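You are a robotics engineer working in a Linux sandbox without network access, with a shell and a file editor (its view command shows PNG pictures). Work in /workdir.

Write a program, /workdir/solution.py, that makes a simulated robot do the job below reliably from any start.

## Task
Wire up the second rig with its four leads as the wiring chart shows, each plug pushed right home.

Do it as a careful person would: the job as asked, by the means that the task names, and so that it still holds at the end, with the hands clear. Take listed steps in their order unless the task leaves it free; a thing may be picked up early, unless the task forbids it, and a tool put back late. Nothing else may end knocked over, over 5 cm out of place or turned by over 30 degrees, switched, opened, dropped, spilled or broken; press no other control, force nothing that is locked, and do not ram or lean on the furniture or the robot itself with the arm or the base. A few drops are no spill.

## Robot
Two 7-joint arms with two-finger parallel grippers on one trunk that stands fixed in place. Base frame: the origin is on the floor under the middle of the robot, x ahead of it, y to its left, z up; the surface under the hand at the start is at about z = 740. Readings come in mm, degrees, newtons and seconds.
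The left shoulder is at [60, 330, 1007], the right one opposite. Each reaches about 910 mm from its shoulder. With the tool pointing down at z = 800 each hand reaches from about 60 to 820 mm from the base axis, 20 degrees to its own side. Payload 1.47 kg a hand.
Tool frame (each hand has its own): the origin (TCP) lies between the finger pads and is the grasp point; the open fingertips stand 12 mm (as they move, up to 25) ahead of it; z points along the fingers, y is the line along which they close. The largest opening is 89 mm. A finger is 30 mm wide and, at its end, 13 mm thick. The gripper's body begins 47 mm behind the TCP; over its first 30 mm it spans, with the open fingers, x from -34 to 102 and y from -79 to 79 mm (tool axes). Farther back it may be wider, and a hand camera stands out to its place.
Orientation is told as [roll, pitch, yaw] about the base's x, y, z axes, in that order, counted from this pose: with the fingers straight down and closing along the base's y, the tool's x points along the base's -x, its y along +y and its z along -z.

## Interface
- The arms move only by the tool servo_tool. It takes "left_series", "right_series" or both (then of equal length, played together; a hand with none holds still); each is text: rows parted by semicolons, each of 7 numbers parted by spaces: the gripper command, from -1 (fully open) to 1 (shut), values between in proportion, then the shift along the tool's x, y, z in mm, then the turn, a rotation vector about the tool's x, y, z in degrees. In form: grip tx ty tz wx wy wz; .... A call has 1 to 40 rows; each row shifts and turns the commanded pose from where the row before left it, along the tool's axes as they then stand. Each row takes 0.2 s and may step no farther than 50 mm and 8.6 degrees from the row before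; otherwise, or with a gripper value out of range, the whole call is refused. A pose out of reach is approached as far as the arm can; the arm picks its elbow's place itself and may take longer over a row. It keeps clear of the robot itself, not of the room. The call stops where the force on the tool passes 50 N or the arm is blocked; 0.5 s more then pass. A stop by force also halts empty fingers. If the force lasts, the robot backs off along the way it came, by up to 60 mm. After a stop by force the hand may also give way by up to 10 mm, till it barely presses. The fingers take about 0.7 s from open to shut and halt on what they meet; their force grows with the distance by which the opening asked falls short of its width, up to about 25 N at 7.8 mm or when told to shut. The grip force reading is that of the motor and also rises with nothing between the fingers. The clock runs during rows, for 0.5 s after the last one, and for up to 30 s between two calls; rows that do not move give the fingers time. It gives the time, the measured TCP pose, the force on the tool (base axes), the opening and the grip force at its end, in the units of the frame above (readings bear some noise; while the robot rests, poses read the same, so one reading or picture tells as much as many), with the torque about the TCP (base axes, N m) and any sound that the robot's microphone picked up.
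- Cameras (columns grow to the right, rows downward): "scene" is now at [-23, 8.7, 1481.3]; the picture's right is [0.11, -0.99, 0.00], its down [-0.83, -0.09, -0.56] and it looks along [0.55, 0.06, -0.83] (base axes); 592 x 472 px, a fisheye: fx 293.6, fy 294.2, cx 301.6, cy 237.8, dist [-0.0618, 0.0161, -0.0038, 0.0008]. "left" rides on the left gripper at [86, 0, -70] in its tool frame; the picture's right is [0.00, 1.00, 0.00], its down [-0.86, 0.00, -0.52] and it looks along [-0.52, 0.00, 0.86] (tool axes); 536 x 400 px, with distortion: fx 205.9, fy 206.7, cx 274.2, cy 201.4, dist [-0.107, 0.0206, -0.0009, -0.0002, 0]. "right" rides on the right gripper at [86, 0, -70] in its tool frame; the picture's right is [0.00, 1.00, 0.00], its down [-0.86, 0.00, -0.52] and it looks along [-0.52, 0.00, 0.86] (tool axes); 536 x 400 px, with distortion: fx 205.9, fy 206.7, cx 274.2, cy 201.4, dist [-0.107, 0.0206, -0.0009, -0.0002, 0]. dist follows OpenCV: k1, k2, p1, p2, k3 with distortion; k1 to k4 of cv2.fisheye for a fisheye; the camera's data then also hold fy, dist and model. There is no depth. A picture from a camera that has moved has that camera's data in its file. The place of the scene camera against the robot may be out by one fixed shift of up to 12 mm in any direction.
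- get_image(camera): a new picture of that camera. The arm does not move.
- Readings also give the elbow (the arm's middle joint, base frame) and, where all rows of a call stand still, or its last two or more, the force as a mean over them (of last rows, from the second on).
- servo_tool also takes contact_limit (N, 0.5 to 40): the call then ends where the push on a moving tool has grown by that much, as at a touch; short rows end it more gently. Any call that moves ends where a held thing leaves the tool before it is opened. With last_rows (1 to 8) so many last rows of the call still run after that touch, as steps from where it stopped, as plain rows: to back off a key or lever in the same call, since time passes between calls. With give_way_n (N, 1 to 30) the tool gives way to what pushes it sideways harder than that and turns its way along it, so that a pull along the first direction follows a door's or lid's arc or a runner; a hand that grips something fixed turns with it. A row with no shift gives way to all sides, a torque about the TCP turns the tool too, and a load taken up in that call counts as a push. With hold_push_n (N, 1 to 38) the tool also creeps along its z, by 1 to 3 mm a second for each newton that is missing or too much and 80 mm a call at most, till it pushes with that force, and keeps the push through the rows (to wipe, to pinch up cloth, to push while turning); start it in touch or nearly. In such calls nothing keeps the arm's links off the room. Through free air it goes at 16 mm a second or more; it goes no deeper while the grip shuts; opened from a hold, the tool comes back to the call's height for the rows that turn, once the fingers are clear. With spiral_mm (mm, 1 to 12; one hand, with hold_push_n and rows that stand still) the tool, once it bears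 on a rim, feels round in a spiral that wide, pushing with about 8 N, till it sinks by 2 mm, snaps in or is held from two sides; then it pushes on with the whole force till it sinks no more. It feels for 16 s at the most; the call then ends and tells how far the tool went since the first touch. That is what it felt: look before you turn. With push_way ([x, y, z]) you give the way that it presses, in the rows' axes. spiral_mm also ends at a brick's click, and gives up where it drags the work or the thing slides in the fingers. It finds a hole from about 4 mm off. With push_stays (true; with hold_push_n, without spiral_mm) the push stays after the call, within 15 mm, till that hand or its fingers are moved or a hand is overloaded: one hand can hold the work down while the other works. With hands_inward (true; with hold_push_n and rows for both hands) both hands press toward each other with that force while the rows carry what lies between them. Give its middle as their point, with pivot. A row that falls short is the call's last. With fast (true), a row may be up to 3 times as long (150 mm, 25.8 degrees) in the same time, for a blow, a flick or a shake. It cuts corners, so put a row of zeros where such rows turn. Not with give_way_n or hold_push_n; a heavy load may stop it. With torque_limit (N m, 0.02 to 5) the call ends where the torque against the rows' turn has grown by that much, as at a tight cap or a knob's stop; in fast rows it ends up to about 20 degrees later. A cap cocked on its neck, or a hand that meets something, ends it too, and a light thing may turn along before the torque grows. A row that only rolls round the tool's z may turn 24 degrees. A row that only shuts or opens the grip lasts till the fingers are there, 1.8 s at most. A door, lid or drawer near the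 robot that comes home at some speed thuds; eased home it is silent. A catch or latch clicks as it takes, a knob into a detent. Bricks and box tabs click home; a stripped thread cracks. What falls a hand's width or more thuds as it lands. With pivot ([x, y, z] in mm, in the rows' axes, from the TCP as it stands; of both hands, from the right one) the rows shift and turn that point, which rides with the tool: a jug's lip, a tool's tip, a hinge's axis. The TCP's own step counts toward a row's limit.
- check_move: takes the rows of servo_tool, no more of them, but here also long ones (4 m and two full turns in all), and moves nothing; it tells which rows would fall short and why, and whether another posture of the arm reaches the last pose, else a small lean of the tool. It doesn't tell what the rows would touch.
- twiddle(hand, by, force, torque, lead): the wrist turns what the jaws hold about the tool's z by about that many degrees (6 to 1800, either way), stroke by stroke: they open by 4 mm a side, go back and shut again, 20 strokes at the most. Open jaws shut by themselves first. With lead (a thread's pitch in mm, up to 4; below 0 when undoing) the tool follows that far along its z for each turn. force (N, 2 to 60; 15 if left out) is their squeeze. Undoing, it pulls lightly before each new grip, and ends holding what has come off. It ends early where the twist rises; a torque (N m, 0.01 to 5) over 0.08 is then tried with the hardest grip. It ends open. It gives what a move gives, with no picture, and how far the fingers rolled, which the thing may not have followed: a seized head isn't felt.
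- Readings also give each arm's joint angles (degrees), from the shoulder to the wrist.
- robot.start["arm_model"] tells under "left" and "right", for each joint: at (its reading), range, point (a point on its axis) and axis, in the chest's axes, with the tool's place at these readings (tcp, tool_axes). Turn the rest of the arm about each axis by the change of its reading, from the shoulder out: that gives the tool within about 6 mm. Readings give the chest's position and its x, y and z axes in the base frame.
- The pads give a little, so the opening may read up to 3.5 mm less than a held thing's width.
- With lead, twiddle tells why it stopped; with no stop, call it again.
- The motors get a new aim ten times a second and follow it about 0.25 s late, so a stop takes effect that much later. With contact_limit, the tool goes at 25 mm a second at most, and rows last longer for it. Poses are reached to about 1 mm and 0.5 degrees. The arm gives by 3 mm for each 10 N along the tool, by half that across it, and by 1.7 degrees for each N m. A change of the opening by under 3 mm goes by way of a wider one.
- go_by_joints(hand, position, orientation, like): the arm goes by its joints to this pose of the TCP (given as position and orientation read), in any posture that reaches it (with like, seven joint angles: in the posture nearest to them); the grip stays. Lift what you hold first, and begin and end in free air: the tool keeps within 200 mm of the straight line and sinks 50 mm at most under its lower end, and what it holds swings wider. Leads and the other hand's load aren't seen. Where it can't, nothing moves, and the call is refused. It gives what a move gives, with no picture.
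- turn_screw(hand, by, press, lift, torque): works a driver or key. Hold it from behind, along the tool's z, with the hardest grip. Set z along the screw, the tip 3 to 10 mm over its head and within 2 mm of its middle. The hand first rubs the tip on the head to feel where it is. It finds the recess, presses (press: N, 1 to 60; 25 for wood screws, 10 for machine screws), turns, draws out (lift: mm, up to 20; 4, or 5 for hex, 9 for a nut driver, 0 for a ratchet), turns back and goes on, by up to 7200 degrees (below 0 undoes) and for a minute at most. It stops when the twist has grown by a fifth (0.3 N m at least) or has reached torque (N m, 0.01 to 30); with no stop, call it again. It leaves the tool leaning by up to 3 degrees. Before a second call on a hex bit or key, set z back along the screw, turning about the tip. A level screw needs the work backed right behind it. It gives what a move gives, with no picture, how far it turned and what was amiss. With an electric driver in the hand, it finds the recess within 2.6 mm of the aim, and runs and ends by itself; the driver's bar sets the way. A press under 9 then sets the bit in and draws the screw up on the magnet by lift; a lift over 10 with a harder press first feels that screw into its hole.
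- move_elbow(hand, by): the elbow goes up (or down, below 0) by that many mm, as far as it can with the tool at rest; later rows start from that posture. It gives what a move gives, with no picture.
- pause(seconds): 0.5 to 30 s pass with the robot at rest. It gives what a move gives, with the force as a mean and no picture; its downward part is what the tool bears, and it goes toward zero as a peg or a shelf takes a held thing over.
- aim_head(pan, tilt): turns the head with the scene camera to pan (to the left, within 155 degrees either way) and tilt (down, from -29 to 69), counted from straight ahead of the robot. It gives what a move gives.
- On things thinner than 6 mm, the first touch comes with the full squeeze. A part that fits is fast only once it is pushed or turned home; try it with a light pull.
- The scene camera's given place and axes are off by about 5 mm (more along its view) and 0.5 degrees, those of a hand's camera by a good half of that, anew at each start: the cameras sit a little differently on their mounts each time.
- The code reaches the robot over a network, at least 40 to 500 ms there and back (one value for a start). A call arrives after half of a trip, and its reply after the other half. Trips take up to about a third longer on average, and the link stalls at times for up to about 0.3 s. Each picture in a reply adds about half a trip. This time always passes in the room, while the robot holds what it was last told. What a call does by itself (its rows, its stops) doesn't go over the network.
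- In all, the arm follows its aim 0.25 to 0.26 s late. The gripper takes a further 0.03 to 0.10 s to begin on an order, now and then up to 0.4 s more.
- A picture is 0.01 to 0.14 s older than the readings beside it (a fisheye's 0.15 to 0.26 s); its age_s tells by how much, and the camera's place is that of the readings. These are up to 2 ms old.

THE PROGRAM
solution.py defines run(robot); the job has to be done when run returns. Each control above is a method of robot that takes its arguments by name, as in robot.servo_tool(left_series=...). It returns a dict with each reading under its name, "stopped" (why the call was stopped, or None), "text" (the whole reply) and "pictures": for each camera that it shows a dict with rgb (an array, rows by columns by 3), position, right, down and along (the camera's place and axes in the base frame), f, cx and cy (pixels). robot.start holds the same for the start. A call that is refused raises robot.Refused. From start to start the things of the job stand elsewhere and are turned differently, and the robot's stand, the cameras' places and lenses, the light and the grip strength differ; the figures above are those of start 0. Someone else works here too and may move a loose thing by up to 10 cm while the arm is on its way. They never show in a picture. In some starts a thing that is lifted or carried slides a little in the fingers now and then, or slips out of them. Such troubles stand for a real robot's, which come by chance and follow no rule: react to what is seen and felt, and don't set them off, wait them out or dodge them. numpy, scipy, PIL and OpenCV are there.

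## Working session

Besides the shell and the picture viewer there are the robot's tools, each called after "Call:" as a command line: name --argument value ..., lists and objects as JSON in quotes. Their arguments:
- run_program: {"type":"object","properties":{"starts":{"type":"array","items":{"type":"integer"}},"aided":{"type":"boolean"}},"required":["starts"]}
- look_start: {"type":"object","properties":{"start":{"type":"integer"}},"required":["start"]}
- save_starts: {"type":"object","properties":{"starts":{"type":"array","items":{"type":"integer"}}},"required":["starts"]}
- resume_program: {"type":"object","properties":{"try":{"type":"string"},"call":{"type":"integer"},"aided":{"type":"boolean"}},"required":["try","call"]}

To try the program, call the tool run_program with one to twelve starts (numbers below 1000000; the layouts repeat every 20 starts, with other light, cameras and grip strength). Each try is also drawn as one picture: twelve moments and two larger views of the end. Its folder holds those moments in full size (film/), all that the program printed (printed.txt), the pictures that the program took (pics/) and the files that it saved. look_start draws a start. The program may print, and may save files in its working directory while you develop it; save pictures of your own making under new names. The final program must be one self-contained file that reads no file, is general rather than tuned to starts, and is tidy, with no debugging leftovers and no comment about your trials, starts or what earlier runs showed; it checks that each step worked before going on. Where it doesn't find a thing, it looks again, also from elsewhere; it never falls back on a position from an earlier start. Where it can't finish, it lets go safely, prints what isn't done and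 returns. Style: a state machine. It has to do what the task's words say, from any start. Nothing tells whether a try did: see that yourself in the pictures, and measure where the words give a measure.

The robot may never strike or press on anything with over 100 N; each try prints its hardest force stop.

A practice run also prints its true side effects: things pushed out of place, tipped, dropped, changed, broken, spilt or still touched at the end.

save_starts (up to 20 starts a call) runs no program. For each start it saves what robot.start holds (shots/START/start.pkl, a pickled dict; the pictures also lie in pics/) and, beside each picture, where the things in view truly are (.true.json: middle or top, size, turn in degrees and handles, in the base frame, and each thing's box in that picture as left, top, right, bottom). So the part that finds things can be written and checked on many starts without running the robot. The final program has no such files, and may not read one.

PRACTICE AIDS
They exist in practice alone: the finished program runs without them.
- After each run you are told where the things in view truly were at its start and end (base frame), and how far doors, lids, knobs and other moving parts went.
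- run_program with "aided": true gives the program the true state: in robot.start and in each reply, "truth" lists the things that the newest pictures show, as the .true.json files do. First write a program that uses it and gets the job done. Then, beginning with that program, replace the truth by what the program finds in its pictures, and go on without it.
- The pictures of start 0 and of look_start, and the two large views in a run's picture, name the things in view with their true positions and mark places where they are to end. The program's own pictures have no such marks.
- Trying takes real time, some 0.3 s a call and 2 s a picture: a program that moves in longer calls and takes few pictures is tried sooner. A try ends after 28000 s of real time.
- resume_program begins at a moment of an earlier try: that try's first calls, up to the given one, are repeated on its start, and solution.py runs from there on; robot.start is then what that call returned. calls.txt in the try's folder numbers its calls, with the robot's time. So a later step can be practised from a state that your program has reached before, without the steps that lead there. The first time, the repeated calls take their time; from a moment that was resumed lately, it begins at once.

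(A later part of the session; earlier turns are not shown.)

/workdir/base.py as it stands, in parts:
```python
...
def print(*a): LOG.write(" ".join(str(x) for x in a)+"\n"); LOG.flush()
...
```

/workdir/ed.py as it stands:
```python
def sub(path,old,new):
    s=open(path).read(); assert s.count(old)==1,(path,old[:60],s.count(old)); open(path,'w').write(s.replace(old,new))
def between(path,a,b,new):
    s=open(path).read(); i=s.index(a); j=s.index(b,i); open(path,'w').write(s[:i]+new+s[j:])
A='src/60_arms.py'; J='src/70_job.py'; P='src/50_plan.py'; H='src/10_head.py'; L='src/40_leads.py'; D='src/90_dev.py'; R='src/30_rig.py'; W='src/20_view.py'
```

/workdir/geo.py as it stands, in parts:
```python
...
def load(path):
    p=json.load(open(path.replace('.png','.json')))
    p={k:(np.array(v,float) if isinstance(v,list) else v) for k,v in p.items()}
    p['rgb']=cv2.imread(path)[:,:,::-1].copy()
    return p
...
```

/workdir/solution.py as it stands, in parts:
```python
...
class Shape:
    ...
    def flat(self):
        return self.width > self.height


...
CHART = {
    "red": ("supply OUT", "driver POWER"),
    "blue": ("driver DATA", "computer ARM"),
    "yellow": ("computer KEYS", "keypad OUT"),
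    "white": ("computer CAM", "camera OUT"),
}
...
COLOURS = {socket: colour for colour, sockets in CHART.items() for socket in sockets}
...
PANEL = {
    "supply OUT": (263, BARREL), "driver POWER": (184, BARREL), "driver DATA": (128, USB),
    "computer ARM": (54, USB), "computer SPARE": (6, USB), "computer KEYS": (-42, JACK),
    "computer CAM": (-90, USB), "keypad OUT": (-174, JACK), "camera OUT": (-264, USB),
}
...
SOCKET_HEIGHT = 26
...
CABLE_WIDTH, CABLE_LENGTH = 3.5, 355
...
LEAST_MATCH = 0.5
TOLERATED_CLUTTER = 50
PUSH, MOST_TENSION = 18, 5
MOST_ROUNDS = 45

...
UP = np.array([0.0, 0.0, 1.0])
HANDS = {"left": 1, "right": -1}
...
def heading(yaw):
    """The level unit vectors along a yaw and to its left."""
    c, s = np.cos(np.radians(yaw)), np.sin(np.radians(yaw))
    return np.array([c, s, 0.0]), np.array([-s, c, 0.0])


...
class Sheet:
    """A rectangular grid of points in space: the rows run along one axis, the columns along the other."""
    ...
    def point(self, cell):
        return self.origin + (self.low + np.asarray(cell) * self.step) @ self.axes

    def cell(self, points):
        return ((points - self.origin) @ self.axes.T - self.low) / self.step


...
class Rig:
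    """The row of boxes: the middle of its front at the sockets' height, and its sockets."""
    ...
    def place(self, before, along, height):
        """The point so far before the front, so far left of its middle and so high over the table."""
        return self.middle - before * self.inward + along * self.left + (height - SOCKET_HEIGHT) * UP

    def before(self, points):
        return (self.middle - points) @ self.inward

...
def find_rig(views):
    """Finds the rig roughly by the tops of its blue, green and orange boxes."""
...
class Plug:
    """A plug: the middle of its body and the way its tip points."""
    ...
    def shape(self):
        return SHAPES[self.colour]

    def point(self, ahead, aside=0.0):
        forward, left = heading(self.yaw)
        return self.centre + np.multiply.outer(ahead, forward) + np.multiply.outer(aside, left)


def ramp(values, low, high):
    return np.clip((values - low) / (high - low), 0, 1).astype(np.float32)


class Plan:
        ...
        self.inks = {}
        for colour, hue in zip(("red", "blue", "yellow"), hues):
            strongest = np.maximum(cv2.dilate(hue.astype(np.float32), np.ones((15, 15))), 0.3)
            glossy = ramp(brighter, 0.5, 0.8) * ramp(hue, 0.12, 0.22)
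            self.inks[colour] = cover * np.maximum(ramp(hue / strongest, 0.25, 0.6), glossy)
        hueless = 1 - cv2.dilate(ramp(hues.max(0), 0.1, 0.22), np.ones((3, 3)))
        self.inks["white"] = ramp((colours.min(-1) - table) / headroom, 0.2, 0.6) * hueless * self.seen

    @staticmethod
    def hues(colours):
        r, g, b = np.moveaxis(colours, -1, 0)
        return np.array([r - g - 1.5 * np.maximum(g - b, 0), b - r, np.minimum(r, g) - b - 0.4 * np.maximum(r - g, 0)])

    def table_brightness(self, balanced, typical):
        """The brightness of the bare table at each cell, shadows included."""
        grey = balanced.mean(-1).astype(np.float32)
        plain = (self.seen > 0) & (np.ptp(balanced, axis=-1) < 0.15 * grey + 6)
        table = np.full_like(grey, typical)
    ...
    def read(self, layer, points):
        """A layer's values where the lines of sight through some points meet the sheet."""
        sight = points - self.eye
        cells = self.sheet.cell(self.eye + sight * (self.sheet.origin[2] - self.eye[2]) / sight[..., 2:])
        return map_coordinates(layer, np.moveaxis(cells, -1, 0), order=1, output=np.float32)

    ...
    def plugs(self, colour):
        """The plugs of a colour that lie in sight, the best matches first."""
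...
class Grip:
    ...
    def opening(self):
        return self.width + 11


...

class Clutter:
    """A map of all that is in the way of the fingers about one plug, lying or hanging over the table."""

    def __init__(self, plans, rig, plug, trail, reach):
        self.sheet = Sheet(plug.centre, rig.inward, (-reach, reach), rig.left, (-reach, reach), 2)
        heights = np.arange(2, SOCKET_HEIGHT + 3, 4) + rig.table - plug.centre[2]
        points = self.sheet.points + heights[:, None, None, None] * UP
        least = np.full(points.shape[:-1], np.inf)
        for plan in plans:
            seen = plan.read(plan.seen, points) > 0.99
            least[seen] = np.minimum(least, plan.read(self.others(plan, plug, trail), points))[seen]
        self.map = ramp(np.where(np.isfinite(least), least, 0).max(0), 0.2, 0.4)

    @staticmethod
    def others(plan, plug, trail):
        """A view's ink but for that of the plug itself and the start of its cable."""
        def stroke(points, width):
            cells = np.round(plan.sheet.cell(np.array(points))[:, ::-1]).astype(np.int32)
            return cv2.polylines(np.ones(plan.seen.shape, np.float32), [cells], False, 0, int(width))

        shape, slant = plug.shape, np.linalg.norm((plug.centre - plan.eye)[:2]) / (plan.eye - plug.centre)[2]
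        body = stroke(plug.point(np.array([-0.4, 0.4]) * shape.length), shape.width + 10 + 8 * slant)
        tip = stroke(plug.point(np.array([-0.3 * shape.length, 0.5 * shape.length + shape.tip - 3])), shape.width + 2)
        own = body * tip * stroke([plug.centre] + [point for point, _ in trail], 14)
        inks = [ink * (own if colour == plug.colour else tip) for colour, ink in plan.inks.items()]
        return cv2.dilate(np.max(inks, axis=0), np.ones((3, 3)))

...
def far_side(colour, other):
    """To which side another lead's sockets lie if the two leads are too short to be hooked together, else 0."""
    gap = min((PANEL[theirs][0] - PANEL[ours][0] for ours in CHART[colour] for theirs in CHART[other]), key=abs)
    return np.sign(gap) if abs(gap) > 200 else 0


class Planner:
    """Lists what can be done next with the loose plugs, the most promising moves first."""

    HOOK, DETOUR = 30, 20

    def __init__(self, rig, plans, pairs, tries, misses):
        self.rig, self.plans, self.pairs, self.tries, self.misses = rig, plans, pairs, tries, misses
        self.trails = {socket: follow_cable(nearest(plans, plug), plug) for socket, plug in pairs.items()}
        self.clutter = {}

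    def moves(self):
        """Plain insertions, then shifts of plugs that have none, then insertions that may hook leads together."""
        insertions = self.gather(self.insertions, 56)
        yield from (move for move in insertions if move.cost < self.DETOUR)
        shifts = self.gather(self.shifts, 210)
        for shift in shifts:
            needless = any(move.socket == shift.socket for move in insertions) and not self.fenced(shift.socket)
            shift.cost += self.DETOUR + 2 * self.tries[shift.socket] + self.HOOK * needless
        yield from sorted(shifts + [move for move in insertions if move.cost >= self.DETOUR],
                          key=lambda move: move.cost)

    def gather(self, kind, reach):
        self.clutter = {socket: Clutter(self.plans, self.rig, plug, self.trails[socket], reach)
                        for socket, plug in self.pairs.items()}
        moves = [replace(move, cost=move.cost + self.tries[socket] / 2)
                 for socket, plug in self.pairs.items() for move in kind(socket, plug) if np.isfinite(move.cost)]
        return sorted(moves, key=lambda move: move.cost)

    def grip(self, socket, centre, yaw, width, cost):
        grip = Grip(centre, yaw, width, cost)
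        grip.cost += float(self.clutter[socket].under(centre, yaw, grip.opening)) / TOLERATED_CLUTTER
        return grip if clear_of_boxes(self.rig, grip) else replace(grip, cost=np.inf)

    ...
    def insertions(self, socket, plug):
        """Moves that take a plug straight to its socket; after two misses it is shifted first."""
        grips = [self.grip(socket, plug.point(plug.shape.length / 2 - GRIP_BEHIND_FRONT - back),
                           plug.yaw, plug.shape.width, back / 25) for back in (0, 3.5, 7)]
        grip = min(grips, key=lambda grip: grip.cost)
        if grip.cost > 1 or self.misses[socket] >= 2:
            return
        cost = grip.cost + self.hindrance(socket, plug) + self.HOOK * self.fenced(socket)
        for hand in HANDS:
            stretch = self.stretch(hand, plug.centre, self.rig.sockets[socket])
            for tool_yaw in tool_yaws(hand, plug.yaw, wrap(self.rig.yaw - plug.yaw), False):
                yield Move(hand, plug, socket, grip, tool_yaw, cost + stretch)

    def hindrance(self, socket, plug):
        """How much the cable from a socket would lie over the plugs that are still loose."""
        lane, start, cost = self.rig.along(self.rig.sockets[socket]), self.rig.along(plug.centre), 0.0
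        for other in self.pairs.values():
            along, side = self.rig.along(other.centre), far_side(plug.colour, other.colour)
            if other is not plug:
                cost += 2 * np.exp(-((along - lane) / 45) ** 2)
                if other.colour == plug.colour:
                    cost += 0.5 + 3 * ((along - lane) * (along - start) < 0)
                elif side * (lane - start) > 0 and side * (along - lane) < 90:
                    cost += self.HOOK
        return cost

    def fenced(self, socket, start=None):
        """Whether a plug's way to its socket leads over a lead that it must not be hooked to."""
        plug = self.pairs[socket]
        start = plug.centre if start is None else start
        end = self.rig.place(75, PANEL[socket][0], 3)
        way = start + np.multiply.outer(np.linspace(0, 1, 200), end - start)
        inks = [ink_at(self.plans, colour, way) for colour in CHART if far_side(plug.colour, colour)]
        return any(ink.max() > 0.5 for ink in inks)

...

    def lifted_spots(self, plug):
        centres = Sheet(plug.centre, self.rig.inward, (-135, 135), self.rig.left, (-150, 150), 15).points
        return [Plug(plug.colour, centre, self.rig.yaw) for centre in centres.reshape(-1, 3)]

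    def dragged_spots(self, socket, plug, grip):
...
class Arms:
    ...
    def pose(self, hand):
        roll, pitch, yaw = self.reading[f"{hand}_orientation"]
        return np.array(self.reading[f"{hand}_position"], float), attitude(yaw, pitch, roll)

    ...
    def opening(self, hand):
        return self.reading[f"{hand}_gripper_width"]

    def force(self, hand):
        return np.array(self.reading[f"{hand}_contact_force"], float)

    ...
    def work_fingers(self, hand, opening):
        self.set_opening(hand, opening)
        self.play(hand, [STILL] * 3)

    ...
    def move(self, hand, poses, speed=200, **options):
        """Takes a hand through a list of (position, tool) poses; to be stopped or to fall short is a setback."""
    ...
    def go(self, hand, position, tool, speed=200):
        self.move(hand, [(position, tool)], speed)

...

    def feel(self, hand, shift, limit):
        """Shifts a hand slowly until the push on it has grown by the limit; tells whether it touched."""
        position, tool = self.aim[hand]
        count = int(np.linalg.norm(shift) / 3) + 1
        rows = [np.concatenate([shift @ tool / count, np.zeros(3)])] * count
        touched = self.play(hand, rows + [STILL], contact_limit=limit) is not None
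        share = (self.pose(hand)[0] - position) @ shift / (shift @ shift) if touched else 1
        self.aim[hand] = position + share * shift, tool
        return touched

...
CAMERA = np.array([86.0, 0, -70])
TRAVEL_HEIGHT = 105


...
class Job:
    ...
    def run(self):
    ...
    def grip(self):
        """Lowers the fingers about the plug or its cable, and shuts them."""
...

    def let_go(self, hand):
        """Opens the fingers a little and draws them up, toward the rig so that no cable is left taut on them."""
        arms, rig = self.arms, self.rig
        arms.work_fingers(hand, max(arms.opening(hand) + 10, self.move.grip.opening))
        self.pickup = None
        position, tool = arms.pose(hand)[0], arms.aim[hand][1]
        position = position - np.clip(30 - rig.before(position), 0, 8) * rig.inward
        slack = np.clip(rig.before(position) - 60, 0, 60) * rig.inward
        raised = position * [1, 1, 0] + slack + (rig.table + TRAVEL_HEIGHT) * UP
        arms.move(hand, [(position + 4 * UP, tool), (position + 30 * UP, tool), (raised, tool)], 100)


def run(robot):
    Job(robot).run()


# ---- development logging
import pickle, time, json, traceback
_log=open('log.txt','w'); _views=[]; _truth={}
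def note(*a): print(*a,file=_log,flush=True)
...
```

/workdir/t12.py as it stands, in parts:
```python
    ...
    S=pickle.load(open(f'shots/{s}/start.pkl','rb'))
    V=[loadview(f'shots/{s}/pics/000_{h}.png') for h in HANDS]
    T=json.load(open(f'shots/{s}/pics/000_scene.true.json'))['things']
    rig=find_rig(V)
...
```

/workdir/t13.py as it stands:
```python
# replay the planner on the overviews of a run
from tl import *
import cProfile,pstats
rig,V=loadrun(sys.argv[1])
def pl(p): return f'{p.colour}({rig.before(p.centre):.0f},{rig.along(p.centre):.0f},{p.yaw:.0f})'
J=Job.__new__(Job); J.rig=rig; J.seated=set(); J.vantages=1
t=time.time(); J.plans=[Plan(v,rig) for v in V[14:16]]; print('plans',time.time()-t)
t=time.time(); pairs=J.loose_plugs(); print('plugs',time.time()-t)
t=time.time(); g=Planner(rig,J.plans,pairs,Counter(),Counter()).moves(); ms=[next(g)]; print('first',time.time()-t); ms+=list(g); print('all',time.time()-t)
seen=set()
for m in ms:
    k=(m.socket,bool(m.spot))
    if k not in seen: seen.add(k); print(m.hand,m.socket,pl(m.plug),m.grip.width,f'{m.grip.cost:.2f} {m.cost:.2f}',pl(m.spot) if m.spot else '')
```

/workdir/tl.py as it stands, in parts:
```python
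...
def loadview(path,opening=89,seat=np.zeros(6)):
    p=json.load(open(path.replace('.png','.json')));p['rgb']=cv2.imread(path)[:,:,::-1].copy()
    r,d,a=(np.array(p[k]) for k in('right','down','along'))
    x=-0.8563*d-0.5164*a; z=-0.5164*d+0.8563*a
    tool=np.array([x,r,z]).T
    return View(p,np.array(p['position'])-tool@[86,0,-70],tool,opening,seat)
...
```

View /workdir/v/tops.png

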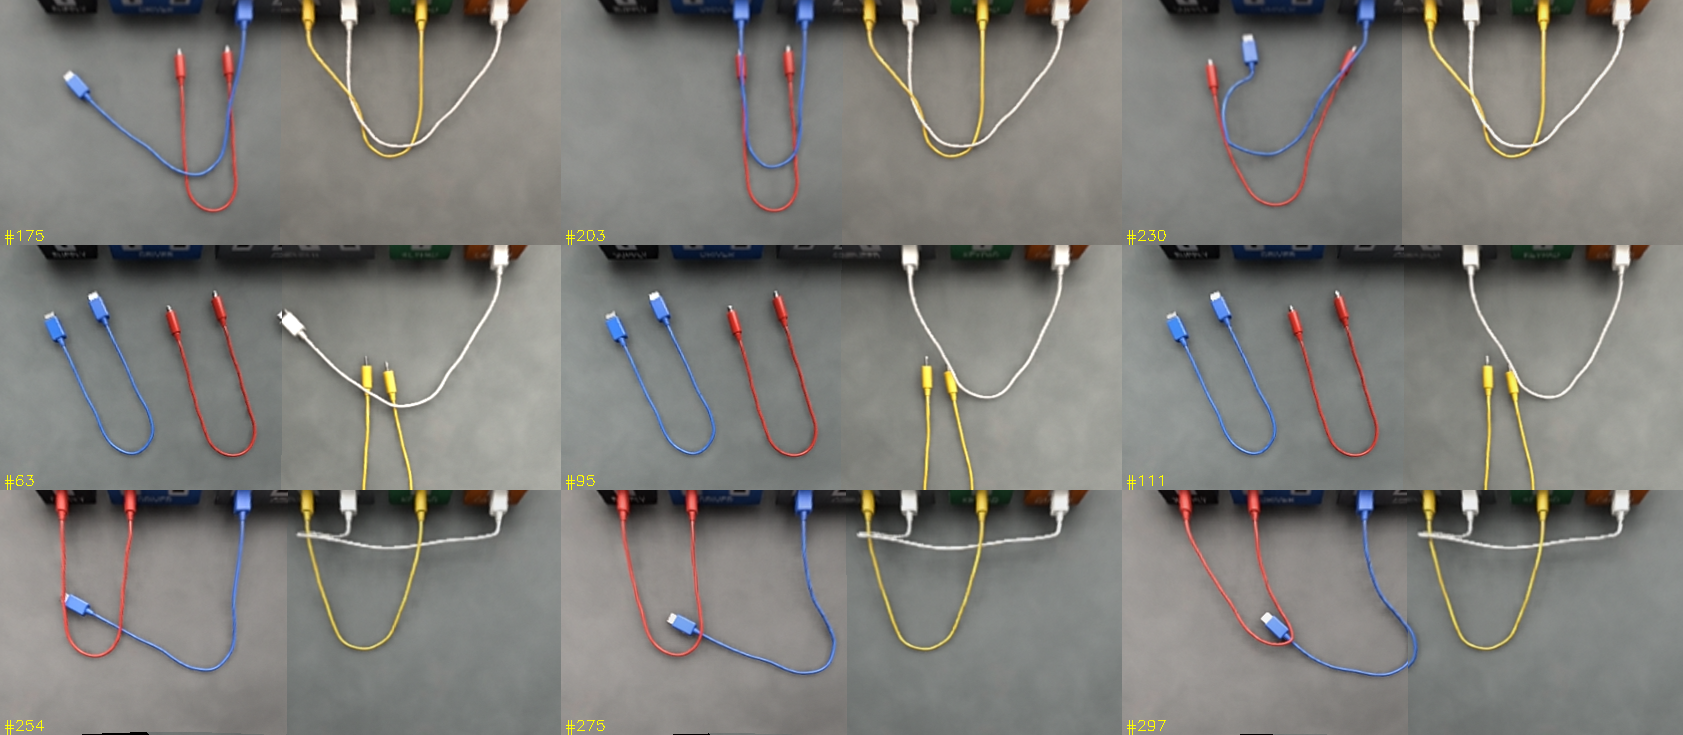

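```bash
cd /workdir && cat > e3.py <<'E'
from ed import *
between(P,'class Clutter:','    @staticmethod\n    def others','''class Clutter:
    """A map of all that is in the way of the fingers about one plug, lying or hanging over the table."""

    def __init__(self, plans, rig, plug, trail, neighbours, reach):
        self.sheet = Sheet(plug.centre, rig.inward, (-reach, reach), rig.left, (-reach, reach), 2)
        heights = np.arange(2, SOCKET_HEIGHT + 3, 4) + rig.table - plug.centre[2]
        points = self.sheet.points + heights[:, None, None, None] * UP
        least = np.full(points.shape[:-1], np.inf)
        for plan in plans:
            seen = plan.read(plan.seen, points) > 0.99
            least[seen] = np.minimum(least, plan.read(self.others(plan, plug, trail), points))[seen]
        # Cables that hang from the sockets, and other plugs, are worse than cables that lie flat.
        hanging = ramp(-rig.before(self.sheet.points), -100, -60)
        self.map = ramp(np.where(np.isfinite(least), least, 0).max(0), 0.2, 0.4) * (1 + 3 * hanging)
        for other in neighbours:
            ends = np.round(self.sheet.cell(other.point(np.array([-0.3, 0.3]) * other.shape.length))).astype(int)
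            cv2.line(self.map, ends[0, ::-1].tolist(), ends[1, ::-1].tolist(), 4, round(other.shape.width / 2))

''')
sub(P,'''        inks = [ink * (own if colour == plug.colour else tip) for colour, ink in plan.inks.items()]
''','''        inks = [ink * (own if colour == plug.colour else tip if colour == "white" else np.maximum(tip, 0.4))
                for colour, ink in plan.inks.items()]
''')
sub(P,'''        self.clutter = {socket: Clutter(self.plans, self.rig, plug, self.trails[socket], reach)
                        for socket, plug in self.pairs.items()}
''','''        for socket, plug in self.pairs.items():
            neighbours = [other for other in self.pairs.values() if other is not plug]
            self.clutter[socket] = Clutter(self.plans, self.rig, plug, self.trails[socket], neighbours, reach)
''')
between(P,'    def hindrance(self','    def fenced(','')
sub(P,'self.hindrance(socket, plug) + self.HOOK * self.fenced(socket)','self.forecast.regret(socket) + HOOK * self.fenced(socket)')
sub(P,'''    HOOK, DETOUR = 30, 20

''','')
s=open(P).read().replace('self.HOOK','HOOK').replace('self.DETOUR','DETOUR'); open(P,'w').write(s)
sub(P,'''        self.clutter = {}

''','''        self.forecast, self.clutter = Forecast(rig, pairs), {}

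''')
sub(H,'TOLERATED_CLUTTER = 50\n','TOLERATED_CLUTTER = 50\nHOOK, DETOUR = 40, 20\n')
sub(P,'class Planner:','''def polyline(*corners):
    return np.concatenate([np.linspace(start, end, 20) for start, end in zip(corners, corners[1:])])


class Forecast:
    """Foresees how the leads will lie as plugs go in, to find an order in which no cable covers a loose plug."""

    def __init__(self, rig, pairs):
        self.rig, self.pairs = rig, pairs
        self.course, self.cover, self.trouble = map(functools.cache, (self.course, self.cover, self.trouble))

    def course(self, colour, loose):
        """Points along a lead while only some of its ends are loose: a U of the cable's length, open to the rig."""
        if len(loose) == 2:
            first, second = (self.pairs[socket] for socket in loose)
            return polyline(first.point(20), first.point(-180), second.point(-180), second.point(20))
        first, second = ([self.pairs[socket].centre] * 2 if socket in loose
                         else [self.rig.place(before, PANEL[socket][0], 6) for before in (13, 60)]
                         for socket in CHART[colour])
        half = (CABLE_LENGTH + 45 - 47 * (2 - len(loose))) / 2
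        depth = np.sqrt(max(half ** 2 - np.sum((first[1] - second[1]) ** 2) / 4, 0))
        return polyline(*first, (first[1] + second[1]) / 2 - 0.9 * depth * self.rig.inward, *second[::-1])

    def cover(self, socket, colour, loose):
        """How much another lead is in the way of a plug, or of its way to its socket if they must not be hooked."""
        plug, course = self.pairs[socket], self.course(colour, loose)
        nearness = np.exp(-(np.linalg.norm(course - plug.point(-7), axis=1) / 32) ** 2)
        cost = np.max(nearness * np.where(self.rig.before(course) < 110, 4, 2))
        if far_side(plug.colour, colour):
            way = polyline(plug.centre, self.rig.place(75, PANEL[socket][0], 6))
            cost += HOOK * np.exp(-(np.linalg.norm(course[:, None] - way, axis=-1).min() / 30) ** 2)
        return cost

    def trouble(self, loose):
        """The least cost of putting in all of the loose plugs."""
        return min((self.step(socket, loose) + self.trouble(loose - {socket}) for socket in loose), default=0.0)

    def step(self, socket, loose):
        plug, rig = self.pairs[socket], self.rig
        cost = sum(self.cover(socket, colour, loose & frozenset(sockets))
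                   for colour, sockets in CHART.items() if colour != plug.colour)
        for twin in loose & frozenset(CHART[plug.colour]) - {socket}:
            lane, start, along = PANEL[socket][0], rig.along(plug.centre), rig.along(self.pairs[twin].centre)
            cost += 2 * np.exp(-((along - lane) / 35) ** 2) + 3 * ((along - lane) * (along - start) < 0)
        return cost

    def regret(self, socket):
        """How much more trouble is foreseen if this plug goes in next."""
        loose = frozenset(self.pairs)
        return self.step(socket, loose) + self.trouble(loose - {socket}) - self.trouble(loose)


class Planner:''')
sub(P,'''        return [Plug(plug.colour, centre, self.rig.yaw) for centre in centres.reshape(-1, 3)]
''','''        ahead = (centres - plug.centre) @ heading(plug.yaw)[0]
        return [Plug(plug.colour, centre, self.rig.yaw) for centre in centres[ahead > -35]]
''')
sub(P,'''    def lifted_spots(self, plug):
''','''    def lifted_spots(self, plug):
        """Where a plug may be set down pointing at the rig; not far back, whence its cable would push it."""
''')
between(J,'    def let_go(self','def run(robot)','''    def let_go(self, hand):
        """Opens the fingers a little and draws them up; a cable that hangs on them is given slack to fall off."""
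        arms, rig = self.arms, self.rig
        arms.work_fingers(hand, max(arms.opening(hand) + 10, self.move.grip.opening))
        self.pickup = None
        position, tool = arms.pose(hand)[0], arms.aim[hand][1]
        position = position - np.clip(30 - rig.before(position), 0, 8) * rig.inward
        arms.move(hand, [(position + 4 * UP, tool), (position + 30 * UP, tool)], 100)
        for _ in range(4):
            if not arms.feel(hand, (rig.table + CLEAR_HEIGHT - arms.aim[hand][0][2]) * UP, 2.5, step=5):
                return
            pull = arms.force(hand) * [1, 1, 0]
            position = arms.aim[hand][0] + 50 * pull / max(np.linalg.norm(pull), 1)
            position[2] = max(position[2] - 40, rig.table + TRAVEL_HEIGHT)
            arms.go(hand, position, tool, 100)
            arms.work_fingers(hand, 89)


''')
sub(J,'TRAVEL_HEIGHT = 105\n','TRAVEL_HEIGHT, CLEAR_HEIGHT = 105, 220\n')
sub(A,'def feel(self, hand, shift, limit):','def feel(self, hand, shift, limit, step=3):')
sub(A,'np.linalg.norm(shift) / 3) + 1','np.linalg.norm(shift) / step) + 1')
E
python3 e3.py && cat src/*.py > solution.py && cat > t16.py <<'E'
from tl import *
for s in range(20):
    T=json.load(open(f'shots/{s}/pics/000_scene.true.json'))['things']
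    V=[loadview(f'shots/{s}/pics/000_{h}.png') for h in HANDS]; r=find_rig(V)
    rig=Rig([min((571.7,621.7,671.7),key=lambda x:abs(x-r.middle[0])),min((-23,27,77),key=lambda x:abs(x-r.middle[1])),766],0)
    pairs={}
    for c in CHART:
        ps=sorted([Plug(c,np.array(t['centre']),t['yaw']+90) for t in T if t['name']==c+' plug'],key=lambda p:-p.centre[1])
        pairs.update(zip(CHART[c],ps))
    t=time.time();F=Forecast(rig,pairs); loose=frozenset(pairs); out=[]
    while loose:
        k=min(sorted(loose),key=lambda k:F.step(k,loose)+F.trouble(loose-{k})); out.append(f'{COLOURS[k][0]}{"LR"[CHART[COLOURS[k]].index(k)]}{F.step(k,loose):.1f}'); loose-={k}
    print(s,len(pairs),*out,f'{time.time()-t:.2f}')
E
python3 t16.py; python3 t13.py 016_start6 | head -12
```

```text
0 8 wR0.0 rL0.7 rR0.3 wL0.0 bR0.9 yL0.2 bL2.6 yR1.9 0.05
1 8 yR1.5 wR0.0 rL0.0 wL0.0 bR0.0 rR0.0 yL2.0 bL1.0 0.05
2 8 yL0.4 rL0.0 yR0.0 wR1.3 wL0.5 rR0.2 bR0.0 bL0.3 0.03
3 8 wR0.1 bR0.0 rL0.4 yL0.0 wL0.4 yR0.2 bL2.5 rR3.7 0.04
4 8 rL0.0 wL0.3 rR0.0 bR3.4 yL0.0 bL1.4 yR0.0 wR3.1 0.04
5 8 wR0.5 bR0.0 bL0.0 rL0.0 wL0.0 rR0.0 yL0.4 yR1.5 0.05
6 8 rL0.0 yR0.0 wR0.0 wL0.0 rR0.0 yL0.0 bR1.4 bL2.1 0.03
7 8 rL0.0 wL1.6 rR0.0 yL0.0 yR0.0 wR0.2 bR0.1 bL1.9 0.04
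8 8 rL0.0 rR0.0 yL0.0 yR0.0 wR1.2 wL0.8 bR0.0 bL1.0 0.03
9 8 rL0.0 wL0.4 rR0.0 bR0.0 yL0.2 wR0.1 bL0.4 yR2.3 0.04
10 8 rL0.0 wL1.6 rR0.0 yL0.0 yR0.0 wR1.4 bR0.0 bL0.9 0.04
11 8 rL0.4 wL0.6 bR0.0 rR0.4 yL0.0 wR0.7 bL1.8 yR0.2 0.04
12 8 rL0.0 yL0.0 wR0.7 wL0.0 rR0.0 bR0.0 bL0.4 yR0.5 0.03
13 8 wR0.0 rL0.3 wL0.0 bR0.2 rR1.7 yL0.6 bL1.6 yR1.0 0.03
14 8 rL0.1 yR0.6 wR0.0 yL0.4 wL3.4 rR0.0 bR0.0 bL0.1 0.05
15 8 wL0.2 rL0.0 rR0.0 yL0.0 wR0.1 bR0.0 bL0.5 yR0.3 0.05
16 8 bR0.0 bL0.0 rL3.1 wL2.4 rR0.0 yL0.0 yR0.0 wR1.5 0.03
17 8 rL0.0 wL0.3 rR0.0 bR0.0 yL0.0 bL1.3 yR0.0 wR2.0 0.04
18 8 rL0.4 wL0.4 rR0.0 yL0.3 wR0.1 yR1.1 bR0.9 bL2.5 0.04
19 8 rL0.6 yL0.0 yR0.0 wR1.9 rR0.0 wL0.6 bR0.8 bL1.5 0.04
plans 0.4178159236907959
plugs 1.8803913593292236
first 0.3637511730194092
all 3.6286113262176514
left supply OUT red(81,134,17) 12 0.00 0.52 
right keypad OUT yellow(156,-137,10) 12 0.00 0.53 
right camera OUT white(93,-66,-8) 17 0.00 1.81 
left computer ARM blue(62,228,25) 17 0.00 2.25 
left driver POWER red(63,77,16) 12 0.00 3.81 
right computer CAM white(84,-8,-10) 17 0.00 5.00 
left driver DATA blue(88,282,25) 17 0.00 5.54 
right computer KEYS yellow(167,-78,10) 12 0.65 6.85 
```

Call:
run_program --starts '[43,44,46,53,47,52,55,56]' --aided true

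```text
start 43: the program ran to its end; ended at 856 s after 388 calls; force stops 0; side effects: none; picture: runs/017_start43/film.png
truly, at the start (base frame, mm): red lead middle [397.0, 66.0, 743.0]; red plug middle [502.0, 103.0, 746.0], turned -86.0 degrees; red plug middle [507.0, 44.0, 746.0], turned -86.0 degrees; blue lead middle [369.0, 200.0, 742.0]; blue plug middle [475.0, 235.0, 745.0], turned -88.0 degrees; blue plug middle [478.0, 175.0, 745.0], turned -88.0 degrees; yellow lead middle [407.0, -221.0, 743.0]; yellow plug middle [501.0, -158.0, 746.0], turned -71.0 degrees; yellow plug middle [521.0, -214.0, 746.0], turned -71.0 degrees; white lead middle [371.0, -128.0, 742.0]; white plug middle [446.0, -45.0, 745.0], turned -58.0 degrees; white plug middle [478.0, -96.0, 745.0], turned -58.0 degrees; wiring chart middle [748.0, 106.0, 864.0], turned -90.0 degrees; camera carton middle [445.0, 430.0, 748.0], turned -90.0 degrees; servo carton middle [365.0, 430.0, 750.0], turned -93.0 degrees; bearing carton middle [525.0, 430.0, 748.0], turned -86.0 degrees
truly, at the end (base frame, mm): red lead middle [459.0, 181.0, 756.0]; red plug middle [559.0, 240.0, 766.0], turned -90.0 degrees; red plug middle [559.0, 161.0, 766.0], turned -90.0 degrees; blue lead middle [463.0, 116.0, 756.0]; blue plug middle [557.0, 107.0, 766.0], turned -96.0 degrees; blue plug middle [556.0, 36.0, 765.0], turned -105.0 degrees; yellow lead middle [455.0, -130.0, 752.0]; yellow plug middle [561.0, -65.0, 766.0], turned -90.0 degrees; yellow plug middle [561.0, -197.0, 766.0], turned -90.0 degrees; white lead middle [459.0, -201.0, 754.0]; white plug middle [558.0, -113.0, 766.0], turned -90.0 degrees; white plug middle [558.0, -288.0, 766.0], turned -90.0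 degrees; servo carton middle [365.0, 430.0, 750.0], turned -93.0 degrees; camera carton middle [445.0, 430.0, 748.0], turned -90.0 degrees; thick disc middle [402.0, -532.0, 746.0], turned -30.0 degrees; bearing carton middle [525.0, 430.0, 748.0], turned -86.0 degrees
truly, parts that move: brown mailer right inner wall turns from 90 (shut) to 0 (open) degrees: -0 at the start, -0 to -0 on the way, -0 at the end
Setback: a move was stopped: stopped in row 7 (left hand): the force on the tool changed by as much as was asked; the commanded pose now lies on the row's line, as far along as the tool got.
Setback: a move was stopped: stopped in row 9 (left hand): the force on the tool changed by as much as was asked; the commanded pose now lies on the row's line, as far along as the tool got.
All four leads are plugged in.

start 44: the program ran to its end; ended at 572 s after 291 calls; force stops 0; side effects: none; picture: runs/017_start44/film.png
truly, at the start (base frame, mm): red lead middle [398.0, 91.0, 743.0]; red plug middle [476.0, 171.0, 746.0], turned -60.0 degrees; red plug middle [506.0, 119.0, 746.0], turned -60.0 degrees; blue lead middle [407.0, 390.0, 742.0]; blue plug middle [517.0, 370.0, 745.0], turned -116.0 degrees; blue plug middle [490.0, 316.0, 745.0], turned -116.0 degrees; yellow lead middle [412.0, -205.0, 743.0]; yellow plug middle [486.0, -118.0, 746.0], turned -55.0 degrees; yellow plug middle [520.0, -167.0, 746.0], turned -55.0 degrees; white lead middle [348.0, -54.0, 742.0]; white plug middle [447.0, -4.0, 745.0], turned -79.0 degrees; white plug middle [459.0, -63.0, 745.0], turned -79.0 degrees; thick disc middle [492.0, -432.0, 746.0], turned -70.0 degrees; thick disc middle [402.0, -432.0, 746.0], turned -30.0 degrees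; wiring chart middle [746.0, 225.0, 864.0], turned -90.0 degrees; servo carton middle [365.0, 530.0, 750.0], turned -93.0 degrees
truly, at the end (base frame, mm): red lead middle [498.0, 237.0, 759.0]; red plug middle [559.0, 340.0, 766.0], turned -90.0 degrees; red plug middle [559.0, 261.0, 766.0], turned -90.0 degrees; blue lead middle [467.0, 154.0, 752.0]; blue plug middle [558.0, 205.0, 766.0], turned -90.0 degrees; blue plug middle [558.0, 131.0, 766.0], turned -90.0 degrees; yellow lead middle [455.0, -28.0, 752.0]; yellow plug middle [561.0, 35.0, 766.0], turned -90.0 degrees; yellow plug middle [561.0, -97.0, 766.0], turned -90.0 degrees; white lead middle [459.0, -99.0, 753.0]; white plug middle [559.0, -13.0, 766.0], turned -90.0 degrees; white plug middle [559.0, -187.0, 766.0], turned -90.0 degrees; servo carton middle [365.0, 530.0, 750.0], turned -93.0 degrees; camera carton middle [445.0, 530.0, 748.0], turned -90.0 degrees; thick disc middle [402.0, -432.0, 746.0], turned -30.0 degrees; bearing carton middle [525.0, 530.0, 748.0], turned -86.0 degrees
truly, parts that move: brown mailer right inner wall turns from 90 (shut) to 0 (open) degrees: -0 at the start, -0 to -0 on the way, -0 at the end
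All four leads are plugged in.

start 46: the program ran to its end; ended at 509 s after 272 calls; force stops 0; side effects: none; picture: runs/017_start46/film.png
truly, at the start (base frame, mm): red lead middle [395.0, 51.0, 743.0]; red plug middle [489.0, 112.0, 746.0], turned -73.0 degrees; red plug middle [507.0, 55.0, 746.0], turned -73.0 degrees; blue lead middle [396.0, 187.0, 742.0]; blue plug middle [482.0, 259.0, 745.0], turned -65.0 degrees; blue plug middle [507.0, 205.0, 745.0], turned -65.0 degrees; yellow lead middle [303.0, -149.0, 742.0]; yellow plug middle [406.0, -100.0, 746.0], turned -80.0 degrees; yellow plug middle [417.0, -159.0, 746.0], turned -80.0 degrees; white lead middle [375.0, -43.0, 742.0]; white plug middle [486.0, -30.0, 745.0], turned -99.0 degrees; white plug middle [477.0, -89.0, 745.0], turned -99.0 degrees; wiring chart middle [763.0, 97.0, 864.0], turned -90.0 degrees; camera carton middle [445.0, 430.0, 748.0], turned -90.0 degrees; servo carton middle [365.0, 430.0, 750.0], turned -93.0 degrees; bearing carton middle [525.0, 430.0, 748.0], turned -86.0 degrees
truly, at the end (base frame, mm): red lead middle [478.0, 149.0, 755.0]; red plug middle [559.0, 240.0, 766.0], turned -90.0 degrees; red plug middle [559.0, 161.0, 766.0], turned -90.0 degrees; blue lead middle [458.0, 94.0, 754.0]; blue plug middle [558.0, 105.0, 766.0], turned -90.0 degrees; blue plug middle [558.0, 31.0, 766.0], turned -90.0 degrees; yellow lead middle [455.0, -135.0, 752.0]; yellow plug middle [561.0, -65.0, 766.0], turned -90.0 degrees; yellow plug middle [561.0, -197.0, 766.0], turned -90.0 degrees; white lead middle [459.0, -199.0, 753.0]; white plug middle [559.0, -113.0, 766.0], turned -90.0 degrees; white plug middle [558.0, -288.0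, 766.0], turned -90.0 degrees; servo carton middle [365.0, 430.0, 750.0], turned -93.0 degrees; camera carton middle [445.0, 430.0, 748.0], turned -90.0 degrees; thick disc middle [402.0, -532.0, 746.0], turned -30.0 degrees; bearing carton middle [525.0, 430.0, 748.0], turned -86.0 degrees
truly, parts that move: brown mailer right inner wall turns from 90 (shut) to 0 (open) degrees: -0 at the start, -0 to -0 on the way, -0 at the end; brown mailer right wall top turns from 90 (shut) to 0 (open) degrees: -0 at the start, -0 to -0 on the way, -0 at the end
All four leads are plugged in.

start 53: the program ran to its end; ended at 686 s after 342 calls; force stops 0; side effects: none; picture: runs/017_start53/film.png
truly, at the start (base frame, mm): red lead middle [339.0, 44.0, 743.0]; red plug middle [434.0, 83.0, 746.0], turned -85.0 degrees; red plug middle [457.0, 31.0, 746.0], turned -88.0 degrees; blue lead middle [362.0, 132.0, 742.0]; blue plug middle [449.0, 205.0, 745.0], turned -65.0 degrees; blue plug middle [472.0, 149.0, 745.0], turned -67.0 degrees; yellow lead middle [302.0, -118.0, 743.0]; yellow plug middle [410.0, -154.0, 746.0], turned -124.0 degrees; yellow plug middle [377.0, -204.0, 746.0], turned -124.0 degrees; white lead middle [405.0, -127.0, 745.0]; white plug middle [508.0, -83.0, 745.0], turned -84.0 degrees; white plug middle [514.0, -143.0, 745.0], turned -84.0 degrees; wiring chart middle [764.0, 122.0, 864.0], turned -91.0 degrees; camera carton middle [445.0, 430.0, 748.0], turned -90.0 degrees; servo carton middle [365.0, 430.0, 750.0], turned -93.0 degrees; bearing carton middle [525.0, 430.0, 748.0], turned -86.0 degrees
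truly, at the end (base frame, mm): red lead middle [452.0, 205.0, 752.0]; red plug middle [559.0, 240.0, 766.0], turned -90.0 degrees; red plug middle [559.0, 161.0, 766.0], turned -90.0 degrees; blue lead middle [453.0, 62.0, 753.0]; blue plug middle [558.0, 105.0, 766.0], turned -90.0 degrees; blue plug middle [558.0, 31.0, 766.0], turned -90.0 degrees; yellow lead middle [455.0, -130.0, 753.0]; yellow plug middle [561.0, -65.0, 766.0], turned -90.0 degrees; yellow plug middle [561.0, -197.0, 766.0], turned -90.0 degrees; white lead middle [515.0, -149.0, 762.0]; white plug middle [558.0, -113.0, 766.0], turned -90.0 degrees; white plug middle [558.0, -288.0, 766.0], turned -90.0 degrees; servo carton middle [365.0, 430.0, 750.0], turned -93.0 degrees; camera carton middle [445.0, 430.0, 748.0], turned -90.0 degrees; thick disc middle [402.0, -532.0, 746.0], turned -30.0 degrees; bearing carton middle [525.0, 430.0, 748.0], turned -86.0 degrees
truly, parts that move: brown mailer right inner wall turns from 90 (shut) to 0 (open) degrees: -0 at the start, -0 to -0 on the way, -0 at the end; brown mailer right wall top turns from 90 (shut) to 0 (open) degrees: -0 at the start, -0 to -0 on the way, -0 at the end
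Setback: the blue plug slid in the fingers.
All four leads are plugged in.

start 47: the program ran to its end; ended at 657 s after 341 calls; force stops 0; side effects: none; picture: runs/017_start47/film.png
truly, at the start (base frame, mm): red lead middle [340.0, 6.0, 743.0]; red plug middle [445.0, 46.0, 746.0], turned -84.0 degrees; red plug middle [451.0, -14.0, 746.0], turned -84.0 degrees; blue lead middle [312.0, 119.0, 742.0]; blue plug middle [397.0, 191.0, 745.0], turned -65.0 degrees; blue plug middle [422.0, 137.0, 745.0], turned -65.0 degrees; yellow lead middle [373.0, -205.0, 743.0]; yellow plug middle [486.0, -198.0, 746.0], turned -101.0 degrees; yellow plug middle [475.0, -257.0, 746.0], turned -101.0 degrees; white lead middle [408.0, -94.0, 742.0]; white plug middle [517.0, -69.0, 745.0], turned -92.0 degrees; white plug middle [515.0, -129.0, 745.0], turned -92.0 degrees; wiring chart middle [746.0, 125.0, 864.0], turned -90.0 degrees; camera carton middle [445.0, 430.0, 748.0], turned -90.0 degrees; servo carton middle [365.0, 430.0, 750.0], turned -93.0 degrees; bearing carton middle [525.0, 430.0, 748.0], turned -86.0 degrees
truly, at the end (base frame, mm): red lead middle [452.0, 201.0, 753.0]; red plug middle [559.0, 240.0, 766.0], turned -90.0 degrees; red plug middle [559.0, 161.0, 766.0], turned -90.0 degrees; blue lead middle [453.0, 60.0, 753.0]; blue plug middle [558.0, 105.0, 766.0], turned -90.0 degrees; blue plug middle [558.0, 31.0, 766.0], turned -90.0 degrees; yellow lead middle [462.0, -159.0, 753.0]; yellow plug middle [561.0, -65.0, 766.0], turned -89.0 degrees; yellow plug middle [561.0, -197.0, 766.0], turned -89.0 degrees; white lead middle [467.0, -197.0, 754.0]; white plug middle [559.0, -113.0, 766.0], turned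 -90.0 degrees; white plug middle [557.0, -288.0, 768.0], turned -89.0 degrees; servo carton middle [365.0, 430.0, 750.0], turned -93.0 degrees; camera carton middle [445.0, 430.0, 748.0], turned -90.0 degrees; thick disc middle [402.0, -532.0, 746.0], turned -30.0 degrees; bearing carton middle [525.0, 430.0, 748.0], turned -86.0 degrees
truly, parts that move: brown mailer right inner wall turns from 90 (shut) to 0 (open) degrees: -0 at the start, -0 to -0 on the way, -0 at the end
All four leads are plugged in.

start 52: the program ran to its end; ended at 678 s after 314 calls; force stops 0; side effects: none; picture: runs/017_start52/film.png
truly, at the start (base frame, mm): red lead middle [412.0, 165.0, 743.0]; red plug middle [524.0, 159.0, 746.0], turned -108.0 degrees; red plug middle [505.0, 103.0, 746.0], turned -108.0 degrees; blue lead middle [305.0, 96.0, 742.0]; blue plug middle [398.0, 158.0, 745.0], turned -72.0 degrees; blue plug middle [417.0, 101.0, 745.0], turned -72.0 degrees; yellow lead middle [376.0, -318.0, 743.0]; yellow plug middle [476.0, -264.0, 746.0], turned -76.0 degrees; yellow plug middle [490.0, -322.0, 746.0], turned -76.0 degrees; white lead middle [322.0, -115.0, 742.0]; white plug middle [408.0, -44.0, 745.0], turned -66.0 degrees; white plug middle [433.0, -99.0, 745.0], turned -66.0 degrees
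truly, at the end (base frame, mm): red lead middle [452.0, 200.0, 752.0]; red plug middle [559.0, 240.0, 766.0], turned -90.0 degrees; red plug middle [559.0, 161.0, 766.0], turned -90.0 degrees; blue lead middle [452.0, 65.0, 753.0]; blue plug middle [558.0, 105.0, 766.0], turned -90.0 degrees; blue plug middle [559.0, 31.0, 766.0], turned -90.0 degrees; yellow lead middle [455.0, -135.0, 752.0]; yellow plug middle [561.0, -65.0, 766.0], turned -90.0 degrees; yellow plug middle [561.0, -197.0, 766.0], turned -90.0 degrees; white lead middle [463.0, -211.0, 754.0]; white plug middle [558.0, -113.0, 766.0], turned -90.0 degrees; white plug middle [559.0, -288.0, 766.0], turned -90.0 degrees; servo carton middle [365.0, 430.0, 750.0], turned -93.0 degrees; camera carton middle [445.0, 430.0, 748.0], turned -90.0 degrees; thick disc middle [402.0, -532.0, 746.0], turned -30.0 degrees; bearing carton middle [525.0, 430.0, 748.0], turned -86.0 degrees
truly, parts that move: brown mailer right inner wall turns from 90 (shut) to 0 (open) degrees: -0 at the start, -0 to -0 on the way, -0 at the end; brown mailer right wall top turns from 90 (shut) to 0 (open) degrees: -0 at the start, -0 to -0 on the way, -0 at the end
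All four leads are plugged in.

start 55: the program ran to its end; ended at 565 s after 292 calls; force stops 0; side effects: none; picture: runs/017_start55/film.png
truly, at the start (base frame, mm): red lead middle [374.0, -17.0, 743.0]; red plug middle [478.0, 25.0, 746.0], turned -81.0 degrees; red plug middle [484.0, -32.0, 746.0], turned -86.0 degrees; blue lead middle [311.0, 135.0, 741.0]; blue plug middle [418.0, 167.0, 745.0], turned -89.0 degrees; blue plug middle [419.0, 107.0, 745.0], turned -89.0 degrees; yellow lead middle [415.0, -237.0, 743.0]; yellow plug middle [528.0, -250.0, 746.0], turned -112.0 degrees; yellow plug middle [505.0, -306.0, 746.0], turned -112.0 degrees; white lead middle [462.0, -97.0, 742.0]; white plug middle [573.0, -109.0, 745.0], turned -113.0 degrees; white plug middle [551.0, -165.0, 745.0], turned -112.0 degrees; servo carton middle [415.0, 430.0, 750.0], turned -93.0 degrees; camera carton middle [495.0, 430.0, 748.0], turned -90.0 degrees; bearing carton middle [575.0, 430.0, 748.0], turned -86.0 degrees; brown mailer right inner wall middle [410.0, 532.0, 741.0], turned to -0.0 degrees (shut 90.0, open 0.0)
truly, at the end (base frame, mm): red lead middle [503.0, 211.0, 753.0]; red plug middle [609.0, 240.0, 766.0], turned -90.0 degrees; red plug middle [609.0, 161.0, 766.0], turned -90.0 degrees; blue lead middle [502.0, 63.0, 753.0]; blue plug middle [608.0, 105.0, 766.0], turned -90.0 degrees; blue plug middle [608.0, 31.0, 766.0], turned -90.0 degrees; yellow lead middle [505.0, -130.0, 753.0]; yellow plug middle [611.0, -65.0, 766.0], turned -90.0 degrees; yellow plug middle [611.0, -197.0, 766.0], turned -90.0 degrees; white lead middle [509.0, -199.0, 753.0]; white plug middle [609.0, -113.0, 766.0], turned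 -90.0 degrees; white plug middle [609.0, -288.0, 766.0], turned -90.0 degrees; servo carton middle [415.0, 430.0, 750.0], turned -93.0 degrees; camera carton middle [495.0, 430.0, 748.0], turned -90.0 degrees; thick disc middle [452.0, -532.0, 746.0], turned -30.0 degrees; bearing carton middle [575.0, 430.0, 748.0], turned -86.0 degrees
truly, parts that move: brown mailer right inner wall turns from 90 (shut) to 0 (open) degrees: -0 at the start, -0 to -0 on the way, -0 at the end; brown mailer right wall top turns from 90 (shut) to 0 (open) degrees: -0 at the start, -0 to -0 on the way, -0 at the end
All four leads are plugged in.

start 56: the program ran to its end; ended at 1049 s after 467 calls; force stops 0; side effects: none; picture: runs/017_start56/film.png
truly, at the start (base frame, mm): red lead middle [429.0, 61.0, 743.0]; red plug middle [532.0, 21.0, 746.0], turned -123.0 degrees; red plug middle [498.0, -27.0, 746.0], turned -128.0 degrees; blue lead middle [453.0, 160.0, 743.0]; blue plug middle [540.0, 231.0, 745.0], turned -64.0 degrees; blue plug middle [563.0, 176.0, 745.0], turned -67.0 degrees; yellow lead middle [447.0, -250.0, 743.0]; yellow plug middle [559.0, -225.0, 746.0], turned -93.0 degrees; yellow plug middle [556.0, -285.0, 746.0], turned -93.0 degrees; white lead middle [408.0, -146.0, 742.0]; white plug middle [500.0, -83.0, 745.0], turned -71.0 degrees; white plug middle [520.0, -139.0, 745.0], turned -71.0 degrees; servo carton middle [415.0, 430.0, 750.0], turned -93.0 degrees; camera carton middle [495.0, 430.0, 748.0], turned -90.0 degrees; thick disc middle [452.0, -532.0, 746.0], turned -30.0 degrees; bearing carton middle [575.0, 430.0, 748.0], turned -86.0 degrees
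truly, at the end (base frame, mm): red lead middle [523.0, 222.0, 753.0]; red plug middle [609.0, 240.0, 766.0], turned -90.0 degrees; red plug middle [609.0, 161.0, 766.0], turned -90.0 degrees; blue lead middle [548.0, 132.0, 760.0]; blue plug middle [608.0, 105.0, 766.0], turned -90.0 degrees; blue plug middle [608.0, 31.0, 766.0], turned -90.0 degrees; yellow lead middle [510.0, -149.0, 754.0]; yellow plug middle [611.0, -65.0, 766.0], turned -90.0 degrees; yellow plug middle [611.0, -197.0, 766.0], turned -90.0 degrees; white lead middle [522.0, -179.0, 757.0]; white plug middle [609.0, -113.0, 766.0], turned -90.0 degrees; white plug middle [606.0, -282.0, 765.0], turned -108.0 degrees; servo carton middle [415.0, 430.0, 750.0], turned -93.0 degrees; camera carton middle [495.0, 430.0, 748.0], turned -90.0 degrees; thick disc middle [452.0, -532.0, 746.0], turned -30.0 degrees; bearing carton middle [575.0, 430.0, 748.0], turned -86.0 degrees
truly, parts that move: brown mailer right inner wall turns from 90 (shut) to 0 (open) degrees: -0 at the start, -0 to -0 on the way, -0 at the end
Not done: white lead in camera OUT.
```

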